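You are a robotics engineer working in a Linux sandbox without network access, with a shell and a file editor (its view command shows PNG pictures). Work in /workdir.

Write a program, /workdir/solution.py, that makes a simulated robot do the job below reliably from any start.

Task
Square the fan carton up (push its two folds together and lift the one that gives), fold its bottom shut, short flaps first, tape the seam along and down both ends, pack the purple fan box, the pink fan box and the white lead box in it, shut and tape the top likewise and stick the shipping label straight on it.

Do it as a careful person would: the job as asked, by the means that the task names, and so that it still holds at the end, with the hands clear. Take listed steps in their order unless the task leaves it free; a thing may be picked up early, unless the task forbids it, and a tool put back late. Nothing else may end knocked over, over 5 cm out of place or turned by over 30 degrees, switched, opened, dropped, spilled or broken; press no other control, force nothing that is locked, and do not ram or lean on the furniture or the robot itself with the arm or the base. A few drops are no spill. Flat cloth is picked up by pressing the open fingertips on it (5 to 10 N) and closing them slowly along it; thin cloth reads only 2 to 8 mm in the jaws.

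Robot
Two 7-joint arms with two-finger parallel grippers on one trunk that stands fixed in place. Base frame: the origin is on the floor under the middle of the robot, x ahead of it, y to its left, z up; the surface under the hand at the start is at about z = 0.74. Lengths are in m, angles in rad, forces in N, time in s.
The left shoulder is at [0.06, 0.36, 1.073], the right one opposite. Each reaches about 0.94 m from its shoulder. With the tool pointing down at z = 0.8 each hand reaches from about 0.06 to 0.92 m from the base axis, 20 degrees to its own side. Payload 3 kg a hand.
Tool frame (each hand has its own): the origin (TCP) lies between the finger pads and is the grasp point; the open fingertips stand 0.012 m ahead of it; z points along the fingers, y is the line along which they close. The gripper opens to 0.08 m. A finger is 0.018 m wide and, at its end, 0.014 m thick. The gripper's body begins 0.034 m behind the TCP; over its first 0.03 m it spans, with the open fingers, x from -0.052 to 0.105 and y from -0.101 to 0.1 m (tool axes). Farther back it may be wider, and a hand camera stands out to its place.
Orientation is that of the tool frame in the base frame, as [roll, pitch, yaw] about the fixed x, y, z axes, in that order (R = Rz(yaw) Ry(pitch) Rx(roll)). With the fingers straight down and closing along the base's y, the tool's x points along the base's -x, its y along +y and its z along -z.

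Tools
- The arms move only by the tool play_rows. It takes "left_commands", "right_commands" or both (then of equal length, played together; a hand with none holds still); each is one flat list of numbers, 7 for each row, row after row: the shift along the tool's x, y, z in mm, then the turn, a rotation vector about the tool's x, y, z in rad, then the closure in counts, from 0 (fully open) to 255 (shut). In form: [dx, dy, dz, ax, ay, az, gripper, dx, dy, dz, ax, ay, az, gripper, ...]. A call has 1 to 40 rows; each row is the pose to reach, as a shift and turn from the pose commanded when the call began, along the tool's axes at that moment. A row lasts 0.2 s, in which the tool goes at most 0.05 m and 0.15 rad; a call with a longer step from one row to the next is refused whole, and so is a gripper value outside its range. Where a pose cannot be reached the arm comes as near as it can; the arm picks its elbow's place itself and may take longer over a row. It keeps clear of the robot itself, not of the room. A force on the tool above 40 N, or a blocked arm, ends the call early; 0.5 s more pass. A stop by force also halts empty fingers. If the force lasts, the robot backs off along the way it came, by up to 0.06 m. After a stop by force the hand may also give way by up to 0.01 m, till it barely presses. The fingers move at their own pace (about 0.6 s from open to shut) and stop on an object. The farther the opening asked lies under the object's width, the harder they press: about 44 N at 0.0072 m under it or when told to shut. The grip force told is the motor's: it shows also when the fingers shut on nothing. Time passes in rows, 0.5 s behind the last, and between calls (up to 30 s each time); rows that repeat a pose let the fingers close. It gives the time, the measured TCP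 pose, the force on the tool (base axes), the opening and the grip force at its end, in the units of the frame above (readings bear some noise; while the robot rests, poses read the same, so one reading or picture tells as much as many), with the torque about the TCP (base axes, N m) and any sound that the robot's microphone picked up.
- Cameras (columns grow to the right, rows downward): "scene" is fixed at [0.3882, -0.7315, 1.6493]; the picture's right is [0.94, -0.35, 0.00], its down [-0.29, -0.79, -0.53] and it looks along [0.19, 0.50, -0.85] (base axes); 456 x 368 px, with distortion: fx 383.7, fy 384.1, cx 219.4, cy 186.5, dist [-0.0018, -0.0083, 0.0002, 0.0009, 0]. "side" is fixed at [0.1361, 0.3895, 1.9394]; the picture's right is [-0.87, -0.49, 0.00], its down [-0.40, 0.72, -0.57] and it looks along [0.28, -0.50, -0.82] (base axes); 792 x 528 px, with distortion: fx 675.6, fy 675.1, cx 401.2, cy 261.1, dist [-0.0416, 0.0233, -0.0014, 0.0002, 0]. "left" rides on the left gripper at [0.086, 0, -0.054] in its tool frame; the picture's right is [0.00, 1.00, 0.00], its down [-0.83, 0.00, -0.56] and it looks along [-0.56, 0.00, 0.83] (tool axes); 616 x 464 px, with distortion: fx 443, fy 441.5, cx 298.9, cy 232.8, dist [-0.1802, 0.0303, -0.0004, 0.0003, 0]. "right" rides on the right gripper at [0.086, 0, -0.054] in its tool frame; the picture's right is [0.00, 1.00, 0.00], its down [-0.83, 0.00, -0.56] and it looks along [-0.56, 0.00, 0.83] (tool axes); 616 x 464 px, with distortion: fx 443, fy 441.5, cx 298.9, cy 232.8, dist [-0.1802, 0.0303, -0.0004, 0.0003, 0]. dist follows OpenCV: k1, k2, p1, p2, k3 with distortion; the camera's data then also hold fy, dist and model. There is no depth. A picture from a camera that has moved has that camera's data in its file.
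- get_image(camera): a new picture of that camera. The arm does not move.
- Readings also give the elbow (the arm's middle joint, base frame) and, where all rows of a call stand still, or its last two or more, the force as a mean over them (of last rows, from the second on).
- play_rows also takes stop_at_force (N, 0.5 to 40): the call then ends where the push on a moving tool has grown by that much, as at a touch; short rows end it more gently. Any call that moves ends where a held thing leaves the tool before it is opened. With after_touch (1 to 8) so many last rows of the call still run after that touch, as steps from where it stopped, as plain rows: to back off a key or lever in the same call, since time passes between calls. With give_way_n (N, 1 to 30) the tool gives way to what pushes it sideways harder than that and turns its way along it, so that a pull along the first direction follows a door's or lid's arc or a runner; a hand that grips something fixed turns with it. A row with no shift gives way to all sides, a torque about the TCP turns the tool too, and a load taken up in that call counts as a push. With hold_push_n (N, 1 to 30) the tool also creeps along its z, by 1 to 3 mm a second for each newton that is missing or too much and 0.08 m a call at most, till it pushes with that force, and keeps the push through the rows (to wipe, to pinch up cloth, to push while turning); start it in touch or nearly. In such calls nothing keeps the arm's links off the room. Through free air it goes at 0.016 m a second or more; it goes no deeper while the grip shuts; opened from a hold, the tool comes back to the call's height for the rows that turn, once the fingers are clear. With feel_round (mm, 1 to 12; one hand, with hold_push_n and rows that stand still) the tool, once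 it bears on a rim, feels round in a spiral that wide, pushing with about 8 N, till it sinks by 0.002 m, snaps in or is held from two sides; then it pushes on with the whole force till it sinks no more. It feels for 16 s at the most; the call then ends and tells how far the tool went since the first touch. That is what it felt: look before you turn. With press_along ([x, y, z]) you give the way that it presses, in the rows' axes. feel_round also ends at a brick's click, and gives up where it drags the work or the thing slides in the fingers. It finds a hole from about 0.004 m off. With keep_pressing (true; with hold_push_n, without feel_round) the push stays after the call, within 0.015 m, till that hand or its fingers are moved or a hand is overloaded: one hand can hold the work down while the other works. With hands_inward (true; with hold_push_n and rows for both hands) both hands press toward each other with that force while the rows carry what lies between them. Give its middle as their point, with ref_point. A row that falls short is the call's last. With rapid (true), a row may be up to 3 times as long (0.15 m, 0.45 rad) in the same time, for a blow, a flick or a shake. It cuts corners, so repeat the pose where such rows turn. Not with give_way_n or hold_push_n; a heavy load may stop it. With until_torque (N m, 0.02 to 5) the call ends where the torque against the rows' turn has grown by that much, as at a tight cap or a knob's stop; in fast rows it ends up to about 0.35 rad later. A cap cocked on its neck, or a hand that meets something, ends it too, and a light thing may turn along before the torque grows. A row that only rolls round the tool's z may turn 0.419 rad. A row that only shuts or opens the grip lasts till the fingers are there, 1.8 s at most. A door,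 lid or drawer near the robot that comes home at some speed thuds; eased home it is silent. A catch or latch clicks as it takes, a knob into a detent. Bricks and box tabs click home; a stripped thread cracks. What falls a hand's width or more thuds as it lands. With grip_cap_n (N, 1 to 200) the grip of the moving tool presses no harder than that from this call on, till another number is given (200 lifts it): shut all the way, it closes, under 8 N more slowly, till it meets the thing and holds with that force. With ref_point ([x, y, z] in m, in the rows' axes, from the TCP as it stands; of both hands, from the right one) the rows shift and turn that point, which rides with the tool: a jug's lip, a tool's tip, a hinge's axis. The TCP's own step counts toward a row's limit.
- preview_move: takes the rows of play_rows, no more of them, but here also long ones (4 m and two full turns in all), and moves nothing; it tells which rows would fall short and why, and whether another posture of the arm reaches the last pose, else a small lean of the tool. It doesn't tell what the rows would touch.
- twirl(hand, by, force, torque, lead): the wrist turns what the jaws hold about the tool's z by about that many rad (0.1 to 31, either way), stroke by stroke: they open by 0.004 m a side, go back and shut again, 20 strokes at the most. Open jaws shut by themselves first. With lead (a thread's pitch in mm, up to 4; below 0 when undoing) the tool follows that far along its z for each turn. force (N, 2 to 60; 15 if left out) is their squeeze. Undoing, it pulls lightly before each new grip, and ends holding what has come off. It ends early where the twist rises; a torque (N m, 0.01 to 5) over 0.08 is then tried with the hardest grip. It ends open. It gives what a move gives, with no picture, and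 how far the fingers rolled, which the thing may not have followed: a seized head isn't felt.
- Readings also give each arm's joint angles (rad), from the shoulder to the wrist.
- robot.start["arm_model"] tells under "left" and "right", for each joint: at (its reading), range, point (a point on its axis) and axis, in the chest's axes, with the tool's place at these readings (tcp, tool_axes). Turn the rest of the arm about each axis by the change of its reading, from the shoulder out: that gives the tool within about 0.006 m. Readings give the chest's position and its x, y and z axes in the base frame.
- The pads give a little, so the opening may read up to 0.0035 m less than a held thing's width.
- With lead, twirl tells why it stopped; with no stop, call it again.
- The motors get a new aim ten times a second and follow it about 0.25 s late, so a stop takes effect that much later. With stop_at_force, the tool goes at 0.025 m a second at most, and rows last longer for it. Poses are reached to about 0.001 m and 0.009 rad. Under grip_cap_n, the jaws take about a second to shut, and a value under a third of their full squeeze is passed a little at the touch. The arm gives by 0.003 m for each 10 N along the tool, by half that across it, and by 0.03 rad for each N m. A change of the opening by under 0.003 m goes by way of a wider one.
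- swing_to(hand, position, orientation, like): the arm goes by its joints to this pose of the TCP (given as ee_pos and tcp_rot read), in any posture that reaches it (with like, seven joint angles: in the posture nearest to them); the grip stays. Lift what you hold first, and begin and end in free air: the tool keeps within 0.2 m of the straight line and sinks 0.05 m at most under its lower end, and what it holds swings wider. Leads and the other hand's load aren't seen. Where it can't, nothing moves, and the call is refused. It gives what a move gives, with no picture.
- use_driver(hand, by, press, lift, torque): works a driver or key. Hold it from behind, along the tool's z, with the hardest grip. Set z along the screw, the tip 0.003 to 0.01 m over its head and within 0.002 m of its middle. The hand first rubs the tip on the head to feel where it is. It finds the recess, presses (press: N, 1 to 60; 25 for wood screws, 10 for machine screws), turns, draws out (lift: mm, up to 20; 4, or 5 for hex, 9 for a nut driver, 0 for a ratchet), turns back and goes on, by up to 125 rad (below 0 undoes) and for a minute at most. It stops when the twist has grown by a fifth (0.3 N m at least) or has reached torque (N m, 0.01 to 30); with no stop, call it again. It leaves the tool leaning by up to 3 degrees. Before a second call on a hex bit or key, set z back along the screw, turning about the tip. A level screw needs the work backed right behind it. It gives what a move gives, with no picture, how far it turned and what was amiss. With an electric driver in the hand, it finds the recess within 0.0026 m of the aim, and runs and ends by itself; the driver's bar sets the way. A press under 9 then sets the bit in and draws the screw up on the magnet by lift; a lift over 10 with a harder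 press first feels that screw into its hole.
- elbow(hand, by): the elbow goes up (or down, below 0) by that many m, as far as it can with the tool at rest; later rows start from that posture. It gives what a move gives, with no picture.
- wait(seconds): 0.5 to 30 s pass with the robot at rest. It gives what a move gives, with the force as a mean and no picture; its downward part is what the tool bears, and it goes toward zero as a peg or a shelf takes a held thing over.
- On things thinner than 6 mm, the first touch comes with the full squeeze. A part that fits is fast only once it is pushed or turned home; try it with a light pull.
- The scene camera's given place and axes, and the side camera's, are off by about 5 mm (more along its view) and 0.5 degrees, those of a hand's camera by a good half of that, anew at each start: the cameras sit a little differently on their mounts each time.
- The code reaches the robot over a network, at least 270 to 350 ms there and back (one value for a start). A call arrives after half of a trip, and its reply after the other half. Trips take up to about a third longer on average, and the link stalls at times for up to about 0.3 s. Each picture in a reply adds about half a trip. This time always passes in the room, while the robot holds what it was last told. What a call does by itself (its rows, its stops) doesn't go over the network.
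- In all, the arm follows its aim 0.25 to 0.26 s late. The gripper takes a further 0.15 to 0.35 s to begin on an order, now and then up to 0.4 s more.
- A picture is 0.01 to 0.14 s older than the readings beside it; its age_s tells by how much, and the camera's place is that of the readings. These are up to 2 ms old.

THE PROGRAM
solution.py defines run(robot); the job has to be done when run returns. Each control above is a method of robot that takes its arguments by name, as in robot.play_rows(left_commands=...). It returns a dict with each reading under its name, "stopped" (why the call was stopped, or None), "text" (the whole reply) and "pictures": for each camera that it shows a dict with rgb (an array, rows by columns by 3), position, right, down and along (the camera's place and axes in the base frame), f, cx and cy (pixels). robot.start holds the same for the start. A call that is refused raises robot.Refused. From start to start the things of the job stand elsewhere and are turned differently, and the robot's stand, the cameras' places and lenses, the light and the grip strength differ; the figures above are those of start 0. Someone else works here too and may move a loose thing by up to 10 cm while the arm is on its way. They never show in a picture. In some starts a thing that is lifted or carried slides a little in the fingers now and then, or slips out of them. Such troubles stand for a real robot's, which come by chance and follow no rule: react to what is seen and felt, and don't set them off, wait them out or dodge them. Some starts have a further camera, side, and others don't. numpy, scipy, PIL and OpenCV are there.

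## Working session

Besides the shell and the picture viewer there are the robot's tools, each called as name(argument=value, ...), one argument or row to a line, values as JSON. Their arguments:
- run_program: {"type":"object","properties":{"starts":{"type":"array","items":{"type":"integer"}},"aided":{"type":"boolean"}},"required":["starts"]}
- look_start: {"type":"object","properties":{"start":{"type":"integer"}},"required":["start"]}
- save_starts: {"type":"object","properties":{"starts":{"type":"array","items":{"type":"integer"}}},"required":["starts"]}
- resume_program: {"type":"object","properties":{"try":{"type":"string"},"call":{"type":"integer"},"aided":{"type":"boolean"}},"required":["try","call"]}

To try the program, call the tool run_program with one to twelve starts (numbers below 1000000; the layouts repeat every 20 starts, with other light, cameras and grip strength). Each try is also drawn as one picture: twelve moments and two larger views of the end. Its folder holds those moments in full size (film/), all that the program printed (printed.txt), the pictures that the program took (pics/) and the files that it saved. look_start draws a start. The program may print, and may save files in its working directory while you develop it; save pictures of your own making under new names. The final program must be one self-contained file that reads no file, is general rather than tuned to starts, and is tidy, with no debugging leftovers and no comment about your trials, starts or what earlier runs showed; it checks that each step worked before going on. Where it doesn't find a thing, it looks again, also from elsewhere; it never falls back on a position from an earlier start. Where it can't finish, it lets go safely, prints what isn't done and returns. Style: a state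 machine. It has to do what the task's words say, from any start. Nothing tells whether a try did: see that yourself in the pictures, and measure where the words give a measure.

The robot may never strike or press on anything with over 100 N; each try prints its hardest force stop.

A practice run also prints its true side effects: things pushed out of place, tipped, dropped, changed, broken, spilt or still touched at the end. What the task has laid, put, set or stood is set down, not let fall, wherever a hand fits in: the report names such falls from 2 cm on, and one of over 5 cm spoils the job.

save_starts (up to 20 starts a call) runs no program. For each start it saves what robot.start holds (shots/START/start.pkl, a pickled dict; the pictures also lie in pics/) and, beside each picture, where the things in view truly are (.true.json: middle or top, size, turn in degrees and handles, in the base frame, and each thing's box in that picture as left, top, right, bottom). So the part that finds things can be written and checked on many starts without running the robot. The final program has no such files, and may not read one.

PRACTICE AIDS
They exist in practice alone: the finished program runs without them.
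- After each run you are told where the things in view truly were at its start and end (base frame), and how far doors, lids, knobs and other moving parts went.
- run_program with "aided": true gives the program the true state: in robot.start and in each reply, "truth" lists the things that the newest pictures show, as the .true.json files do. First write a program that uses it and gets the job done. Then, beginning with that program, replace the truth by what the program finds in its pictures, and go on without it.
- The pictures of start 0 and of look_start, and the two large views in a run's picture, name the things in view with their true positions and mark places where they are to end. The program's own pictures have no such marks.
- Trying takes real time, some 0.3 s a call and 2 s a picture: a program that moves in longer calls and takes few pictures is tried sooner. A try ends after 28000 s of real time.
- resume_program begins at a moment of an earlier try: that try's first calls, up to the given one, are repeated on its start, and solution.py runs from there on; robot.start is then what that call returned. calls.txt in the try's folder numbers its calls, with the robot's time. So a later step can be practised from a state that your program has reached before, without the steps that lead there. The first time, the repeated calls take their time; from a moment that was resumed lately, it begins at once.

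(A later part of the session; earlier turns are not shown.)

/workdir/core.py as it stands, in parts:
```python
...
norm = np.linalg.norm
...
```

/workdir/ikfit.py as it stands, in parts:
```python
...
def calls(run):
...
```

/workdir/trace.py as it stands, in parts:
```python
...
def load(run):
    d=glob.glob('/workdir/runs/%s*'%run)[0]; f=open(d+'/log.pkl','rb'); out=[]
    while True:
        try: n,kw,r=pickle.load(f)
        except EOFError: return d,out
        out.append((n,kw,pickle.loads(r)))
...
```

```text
truly, parts that move: fan carton back top flap turns from 90 (shut) to 0 (open) degrees: 0 at the start, -15.7 to 90.2 on the way, 89.6 at the end; fan carton right top flap turns from 90 (shut) to 0 (open) degrees: -0 at the start, -0 to 95.8 on the way, 89.8 at the end; fan carton front top flap turns from 90 (shut) to 0 (open) degrees: 0 at the start, -0.4 to 90.2 on the way, 90 at the end; fan carton left top flap turns from 90 (shut) to 0 (open) degrees: 0 at the start, -0.4 to 97.1 on the way, 89.8 at the end; fan carton back wall turns from 90 (shut) to 0 (open) degrees: 178 at the start, 45 to 178 on the way, 91.8 at the end; fan carton right wall turns from 90 (shut) to 0 (open) degrees: 2 at the start, 2 to 135 on the way, 88.2 at the end; fan carton back bottom flap turns from 90 (shut) to 0 (open) degrees: 0 at the start, -20.7 to 90.2 on the way, 90 at the end; fan carton right bottom flap turns from 90 (shut) to 0 (open) degrees: -0 at the start, -0 to 97.6 on the way, 89.8 at the end
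survey
make_room
stand_up
check_standing
square
fold_short
fold_long
fetch_gun
start_tape
run_tape
end_tape
return_gun
check_tape
turn_over
check_turned
pack
check_box
pack
check_box
pack
check_box
square
fold_short
fold_long
fetch_gun
start_tape
run_tape
end_tape
return_gun
check_tape
face_feeder
label
press_label
check_label
All done.

start 301: the program ran to its end; ended at 1363 s after 597 calls; force stops 1, the hardest at 43 N; side effects: none; picture: runs/057_start301/film.png
truly, at the start (base frame, m): fan carton middle [0.39, -0.078, 0.742], turned -78.0 degrees; purple fan box middle [0.338, 0.208, 0.778], turned -99.0 degrees; fan carton inside top [0.346, -0.087, 0.844], turned -78.0 degrees; pink fan box middle [0.422, 0.315, 0.778], turned -102.0 degrees; white lead box middle [0.312, 0.112, 0.76], turned -103.0 degrees; shipping label middle [0.54, 0.139, 0.815], turned -84.0 degrees; leaflet middle [0.73, -0.244, 0.873], turned -87.0 degrees; fan carton back top flap middle [0.531, -0.252, 0.753], turned to 0.0 degrees (shut 90.0, open 0.0); fan carton back wall middle [0.432, -0.274, 0.753], turned to 178.0 degrees (shut 90.0, open 0.0); label feeder middle [0.566, 0.142, 0.777], turned -84.0 degrees; fan carton front top flap middle [0.489, -0.057, 0.742], turned to 0.0 degrees (shut 90.0, open 0.0); fan carton left top flap middle [0.481, -0.038, 0.749], turned to 0.0 degrees (shut 90.0, open 0.0); red scrap tray middle [0.498, 0.475, 0.755], turned -90.0 degrees; new impeller middle [0.373, 0.515, 0.752], turned -90.0 degrees; fan carton left wall middle [0.386, -0.058, 0.749], turned to 2.0 degrees (shut 90.0, open 0.0); fan carton back bottom flap middle [0.333, -0.295, 0.753], turned to 0.0 degrees (shut 90.0, open 0.0)
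truly, at the end (base frame, m): fan carton middle [0.404, -0.018, 0.792], turned 0.0 degrees; purple fan box middle [0.495, -0.117, 0.785], turned -178.0 degrees; fan carton inside top [0.403, -0.119, 0.748], turned 0.0 degrees; pink fan box middle [0.318, -0.116, 0.785], turned 1.0 degrees; white lead box middle [0.407, -0.118, 0.763], turned -178.0 degrees; shipping label middle [0.399, -0.07, 0.846], turned -92.0 degrees; fan carton back top flap middle [0.409, -0.171, 0.844], turned to 89.2 degrees (shut 90.0, open 0.0); fan carton front top flap middle [0.403, -0.068, 0.843], turned to 90.0 degrees (shut 90.0, open 0.0); fan carton left top flap middle [0.335, -0.118, 0.839], turned to 89.8 degrees (shut 90.0, open 0.0); fan carton right top flap middle [0.478, -0.121, 0.839], turned to 89.8 degrees (shut 90.0, open 0.0); fan carton back wall middle [0.409, -0.221, 0.792], turned to 91.9 degrees (shut 90.0, open 0.0); fan carton left wall middle [0.285, -0.119, 0.792], turned to 88.1 degrees (shut 90.0, open 0.0)
truly, parts that move: fan carton back top flap turns from 90 (shut) to 0 (open) degrees: 0 at the start, -16.7 to 90.2 on the way, 89.2 at the end; fan carton back wall turns from 90 (shut) to 0 (open) degrees: 178 at the start, 45 to 178 on the way, 91.9 at the end; fan carton front top flap turns from 90 (shut) to 0 (open) degrees: 0 at the start, -1.6 to 90.2 on the way, 90 at the end; fan carton left top flap turns from 90 (shut) to 0 (open) degrees: 0 at the start, 0 to 96.4 on the way, 89.8 at the end; fan carton left wall turns from 90 (shut) to 0 (open) degrees: 2 at the start, 2 to 135 on the way, 88.1 at the end; fan carton back bottom flap turns from 90 (shut) to 0 (open) degrees: 0 at the start, -18.8 to 90.2 on the way, 90 at the end; fan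 carton right wall turns from 90 (shut) to 0 (open) degrees: 2 at the start, 2 to 135 on the way, 88.1 at the end; fan carton right top flap turns from 90 (shut) to 0 (open) degrees: -0 at the start, -0 to 95.2 on the way, 89.8 at the end
survey
make_room
stand_up
check_standing
square
fold_short
fold_long
fetch_gun
start_tape
run_tape
end_tape
return_gun
check_tape
turn_over
check_turned
pack
check_box
pack
check_box
pack
check_box
square
fold_short
fold_long
fetch_gun
start_tape
run_tape
end_tape
  end_tape failed: a move was cut short: stopped in row 4 (right hand): the force on the tool passed its limit at 43 N (the readings are from after the stop); the commanded pose is now the measured one
recover_gun
check_tape
fetch_gun
start_tape
run_tape
end_tape
return_gun
check_tape
face_feeder
label
press_label
check_label
All done.

start 314: the program ran to its end; ended at 1283 s after 534 calls; force stops 0; side effects: none; picture: runs/057_start314/film.png
truly, at the start (base frame, m): purple fan box middle [0.335, 0.088, 0.778], turned -90.0 degrees; fan carton inside top [0.353, -0.17, 0.843], turned -90.0 degrees; pink fan box middle [0.308, 0.227, 0.778], turned 166.0 degrees; white lead box middle [0.348, 0.009, 0.76], turned -89.0 degrees; shipping label middle [0.518, 0.06, 0.815], turned -90.0 degrees; fan carton back top flap middle [0.499, -0.37, 0.753], turned to 0.0 degrees (shut 90.0, open 0.0); leaflet middle [0.737, -0.29, 0.873], turned -90.0 degrees; fan carton back wall middle [0.398, -0.37, 0.753], turned to 178.0 degrees (shut 90.0, open 0.0); fan carton front top flap middle [0.499, -0.17, 0.742], turned to 0.0 degrees (shut 90.0, open 0.0); fan carton left top flap middle [0.495, -0.15, 0.749], turned to 0.0 degrees (shut 90.0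, open 0.0); label feeder middle [0.544, 0.06, 0.777], turned -90.0 degrees; fan carton back bottom flap middle [0.297, -0.37, 0.753], turned to 0.0 degrees (shut 90.0, open 0.0); red tape gun middle [0.407, -0.611, 0.769], turned 10.0 degrees; fan carton left wall middle [0.398, -0.15, 0.749], turned to 2.0 degrees (shut 90.0, open 0.0); fan carton front bottom flap middle [0.297, -0.17, 0.742], turned to 0.0 degrees (shut 90.0, open 0.0); fan carton left bottom flap middle [0.301, -0.15, 0.749], turned to 0.0 degrees (shut 90.0, open 0.0)
truly, at the end (base frame, m): fan carton middle [0.405, -0.068, 0.792], turned 0.0 degrees; purple fan box middle [0.497, -0.166, 0.785], turned -179.0 degrees; fan carton inside top [0.405, -0.169, 0.748], turned 0.0 degrees; pink fan box middle [0.32, -0.171, 0.785], turned -177.0 degrees; white lead box middle [0.407, -0.169, 0.763], turned 2.0 degrees; shipping label middle [0.398, -0.121, 0.846], turned -90.0 degrees; fan carton back top flap middle [0.411, -0.221, 0.843], turned to 89.6 degrees (shut 90.0, open 0.0); fan carton front top flap middle [0.405, -0.118, 0.843], turned to 90.1 degrees (shut 90.0, open 0.0); fan carton left top flap middle [0.337, -0.168, 0.839], turned to 89.8 degrees (shut 90.0, open 0.0); fan carton right top flap middle [0.479, -0.171, 0.839], turned to 89.8 degrees (shut 90.0, open 0.0); fan carton back wall middle [0.411, -0.271, 0.792], turned to 91.8 degrees (shut 90.0, open 0.0); fan carton left wall middle [0.286, -0.17, 0.792], turned to 88.2 degrees (shut 90.0, open 0.0)
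truly, parts that move: fan carton back top flap turns from 90 (shut) to 0 (open) degrees: 0 at the start, -17.1 to 90.2 on the way, 89.6 at the end; fan carton back wall turns from 90 (shut) to 0 (open) degrees: 178 at the start, 45 to 178 on the way, 91.8 at the end; fan carton front top flap turns from 90 (shut) to 0 (open) degrees: 0 at the start, -0.4 to 90.2 on the way, 90.1 at the end; fan carton left top flap turns from 90 (shut) to 0 (open) degrees: 0 at the start, 0 to 96.3 on the way, 89.8 at the end; fan carton back bottom flap turns from 90 (shut) to 0 (open) degrees: 0 at the start, -19.5 to 90.2 on the way, 90 at the end; fan carton left wall turns from 90 (shut) to 0 (open) degrees: 2 at the start, 2 to 135 on the way, 88.2 at the end; fan carton front bottom flap turns from 90 (shut) to 0 (open) degrees: 0 at the start, -0.7 to 90.2 on the way, 90 at the end; fan carton left bottom flap turns from 90 (shut) to 0 (open) degrees: 0 at the start, -0.1 to 96 on the way, 89.8 at the end
survey
make_room
stand_up
check_standing
square
fold_short
fold_long
fetch_gun
start_tape
run_tape
end_tape
return_gun
check_tape
turn_over
check_turned
pack
check_box
pack
check_box
pack
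check_box
square
fold_short
fold_long
fetch_gun
start_tape
run_tape
end_tape
return_gun
check_tape
face_feeder
label
press_label
check_label
All done.

start 317: the program ran to its end; ended at 1269 s after 538 calls; force stops 1, the hardest at 40 N; side effects: none; picture: runs/057_start317/film.png
truly, at the start (base frame, m): fan carton middle [0.695, -0.16, 0.742], turned -83.0 degrees; purple fan box middle [0.652, 0.084, 0.778], turned -91.0 degrees; fan carton inside top [0.651, -0.165, 0.843], turned -83.0 degrees; pink fan box middle [0.638, 0.204, 0.778], turned 79.0 degrees; white lead box middle [0.663, 0.016, 0.76], turned -89.0 degrees; shipping label middle [0.828, 0.038, 0.815], turned -94.0 degrees; fan carton left bottom flap middle [0.596, -0.152, 0.749], turned to 0.0 degrees (shut 90.0, open 0.0); fan carton front bottom flap middle [0.594, -0.172, 0.742], turned to 0.0 degrees (shut 90.0, open 0.0); fan carton back bottom flap middle [0.62, -0.371, 0.753], turned to 0.0 degrees (shut 90.0, open 0.0); fan carton left wall middle [0.692, -0.14, 0.749], turned to 2.0 degrees (shut 90.0, open 0.0); label feeder middle [0.854, 0.036, 0.777], turned -94.0 degrees; fan carton back wall middle [0.72, -0.358, 0.753], turned to 178.0 degrees (shut 90.0, open 0.0); new impeller middle [0.673, 0.415, 0.752], turned -90.0 degrees; red scrap tray middle [0.798, 0.375, 0.755], turned -90.0 degrees; fan carton left top flap middle [0.789, -0.127, 0.749], turned to 0.0 degrees (shut 90.0, open 0.0); fan carton front top flap middle [0.795, -0.147, 0.742], turned to 0.0 degrees (shut 90.0, open 0.0)
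truly, at the end (base frame, m): fan carton middle [0.615, -0.04, 0.792], turned 9.0 degrees; purple fan box middle [0.722, -0.126, 0.785], turned 9.0 degrees; fan carton inside top [0.631, -0.14, 0.748], turned 9.0 degrees; pink fan box middle [0.546, -0.157, 0.785], turned -167.0 degrees; white lead box middle [0.633, -0.138, 0.765], turned 11.0 degrees; shipping label middle [0.621, -0.093, 0.845], turned -79.0 degrees; fan carton back top flap middle [0.644, -0.19, 0.843], turned to 89.5 degrees (shut 90.0, open 0.0); fan carton left top flap middle [0.563, -0.149, 0.839], turned to 89.8 degrees (shut 90.0, open 0.0); fan carton front top flap middle [0.623, -0.09, 0.843], turned to 90.0 degrees (shut 90.0, open 0.0); fan carton right top flap middle [0.704, -0.13, 0.839], turned to 89.8 degrees (shut 90.0, open 0.0); fan carton back wall middle [0.652, -0.24, 0.792], turned to 91.8 degrees (shut 90.0, open 0.0); fan carton left wall middle [0.513, -0.159, 0.792], turned to 88.2 degrees (shut 90.0, open 0.0)
truly, parts that move: fan carton left bottom flap turns from 90 (shut) to 0 (open) degrees: 0 at the start, 0 to 94.2 on the way, 89.8 at the end; fan carton front bottom flap turns from 90 (shut) to 0 (open) degrees: 0 at the start, -0.2 to 90.2 on the way, 90 at the end; fan carton back bottom flap turns from 90 (shut) to 0 (open) degrees: 0 at the start, -12.8 to 90.2 on the way, 90 at the end; fan carton left wall turns from 90 (shut) to 0 (open) degrees: 2 at the start, 2 to 135 on the way, 88.2 at the end; fan carton back wall turns from 90 (shut) to 0 (open) degrees: 178 at the start, 45 to 178 on the way, 91.8 at the end; fan carton left top flap turns from 90 (shut) to 0 (open) degrees: 0 at the start, 0 to 94.9 on the way, 89.8 at the end; fan carton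 front top flap turns from 90 (shut) to 0 (open) degrees: 0 at the start, -1.4 to 90.2 on the way, 90 at the end; fan carton back top flap turns from 90 (shut) to 0 (open) degrees: 0 at the start, -16.2 to 90.2 on the way, 89.5 at the end
survey
make_room
stand_up
check_standing
square
fold_short
fold_long
fetch_gun
start_tape
run_tape
end_tape
return_gun
check_tape
turn_over
check_turned
pack
check_box
pack
check_box
pack
check_box
square
fold_short
fold_long
fetch_gun
start_tape
run_tape
end_tape
return_gun
  return_gun failed: a move was cut short: stopped in row 14 (right hand): the force on the tool passed its limit at 40 N (the readings are from after the stop); the commanded pose is now the measured one
recover_gun
  recover_gun failed: a move was cut short: out of reach
check_tape
face_feeder
label
press_label
check_label
All done.

start 306: the program ran to its end; ended at 1383 s after 577 calls; force stops 2, the hardest at 40 N; side effects: none; picture: runs/057_start306/film.png
truly, at the start (base frame, m): fan carton middle [0.466, -0.114, 0.742], turned -80.0 degrees; purple fan box middle [0.504, 0.168, 0.778], turned -97.0 degrees; fan carton inside top [0.422, -0.122, 0.843], turned -80.0 degrees; pink fan box middle [0.569, 0.271, 0.778], turned 77.0 degrees; white lead box middle [0.448, 0.082, 0.76], turned -79.0 degrees; shipping label middle [0.679, 0.138, 0.815], turned -103.0 degrees; fan carton back top flap middle [0.601, -0.292, 0.753], turned to 0.0 degrees (shut 90.0, open 0.0); fan carton back wall middle [0.502, -0.31, 0.753], turned to 178.0 degrees (shut 90.0, open 0.0); leaflet middle [0.853, -0.303, 0.873], turned -93.0 degrees; new impeller middle [0.523, 0.465, 0.752], turned -90.0 degrees; fan carton front top flap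 middle [0.566, -0.096, 0.742], turned to 0.0 degrees (shut 90.0, open 0.0); fan carton back bottom flap middle [0.402, -0.328, 0.753], turned to 0.0 degrees (shut 90.0, open 0.0); fan carton left top flap middle [0.558, -0.077, 0.749], turned to 0.0 degrees (shut 90.0, open 0.0); red scrap tray middle [0.648, 0.425, 0.755], turned -90.0 degrees; fan carton right bottom flap middle [0.409, -0.348, 0.745], turned to -0.0 degrees (shut 90.0, open 0.0); red tape gun middle [0.556, -0.524, 0.769], turned -5.0 degrees
truly, at the end (base frame, m): fan carton middle [0.482, -0.048, 0.792], turned 23.0 degrees; fan carton inside top [0.522, -0.142, 0.748], turned 23.0 degrees; white lead box middle [0.524, -0.14, 0.763], turned 25.0 degrees; shipping label middle [0.499, -0.099, 0.845], turned -65.0 degrees; fan carton front top flap middle [0.502, -0.095, 0.843], turned to 90.0 degrees (shut 90.0, open 0.0); fan carton back top flap middle [0.548, -0.186, 0.843], turned to 89.6 degrees (shut 90.0, open 0.0); fan carton left top flap middle [0.459, -0.168, 0.839], turned to 89.8 degrees (shut 90.0, open 0.0); fan carton right top flap middle [0.591, -0.114, 0.839], turned to 89.8 degrees (shut 90.0, open 0.0); fan carton back wall middle [0.568, -0.233, 0.792], turned to 91.8 degrees (shut 90.0, open 0.0); fan carton left wall middle [0.413, -0.189, 0.792], turned to 88.2 degrees (shut 90.0, open 0.0)
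truly, parts that move: fan carton back top flap turns from 90 (shut) to 0 (open) degrees: 0 at the start, -17.9 to 90.2 on the way, 89.6 at the end; fan carton back wall turns from 90 (shut) to 0 (open) degrees: 178 at the start, 45 to 178 on the way, 91.8 at the end; fan carton front top flap turns from 90 (shut) to 0 (open) degrees: 0 at the start, -0.8 to 90.2 on the way, 90 at the end; fan carton back bottom flap turns from 90 (shut) to 0 (open) degrees: 0 at the start, -18.1 to 90.2 on the way, 90 at the end; fan carton left top flap turns from 90 (shut) to 0 (open) degrees: 0 at the start, -0.2 to 94.8 on the way, 89.8 at the end; fan carton right bottom flap turns from 90 (shut) to 0 (open) degrees: -0 at the start, -0 to 95.5 on the way, 89.8 at the end; fan carton right wall turns from 90 (shut) to 0 (open) degrees: 2 at the start, 2 to 135 on the way, 88.2 at the end; fan carton left wall turns from 90 (shut) to 0 (open) degrees: 2 at the start, 2 to 135 on the way, 88.2 at the end
survey
make_room
stand_up
check_standing
square
fold_short
fold_long
fetch_gun
start_tape
run_tape
end_tape
return_gun
  return_gun failed: a move was cut short: stopped in row 4 (right hand): the force on the tool passed its limit at 40 N (the readings are from after the stop); the commanded pose is now the measured one
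  let_go failed: a move was cut short: stopped in row 7 (right hand): the force on the tool passed its limit at 40 N (the readings are from after the stop); the commanded pose is now the measured one
recover_gun
check_tape
turn_over
check_turned
pack
check_box
pack
check_box
pack
  pack failed: a move was cut short: stopped in row 16 (left hand): the held thing left the tool; the commanded pose is now the measured one
check_box
pack
  pack failed: the white box is no longer within easy reach
check_box
pack
check_box
square
fold_short
fold_long
fetch_gun
start_tape
run_tape
end_tape
return_gun
check_tape
face_feeder
label
press_label
check_label
All done.
```

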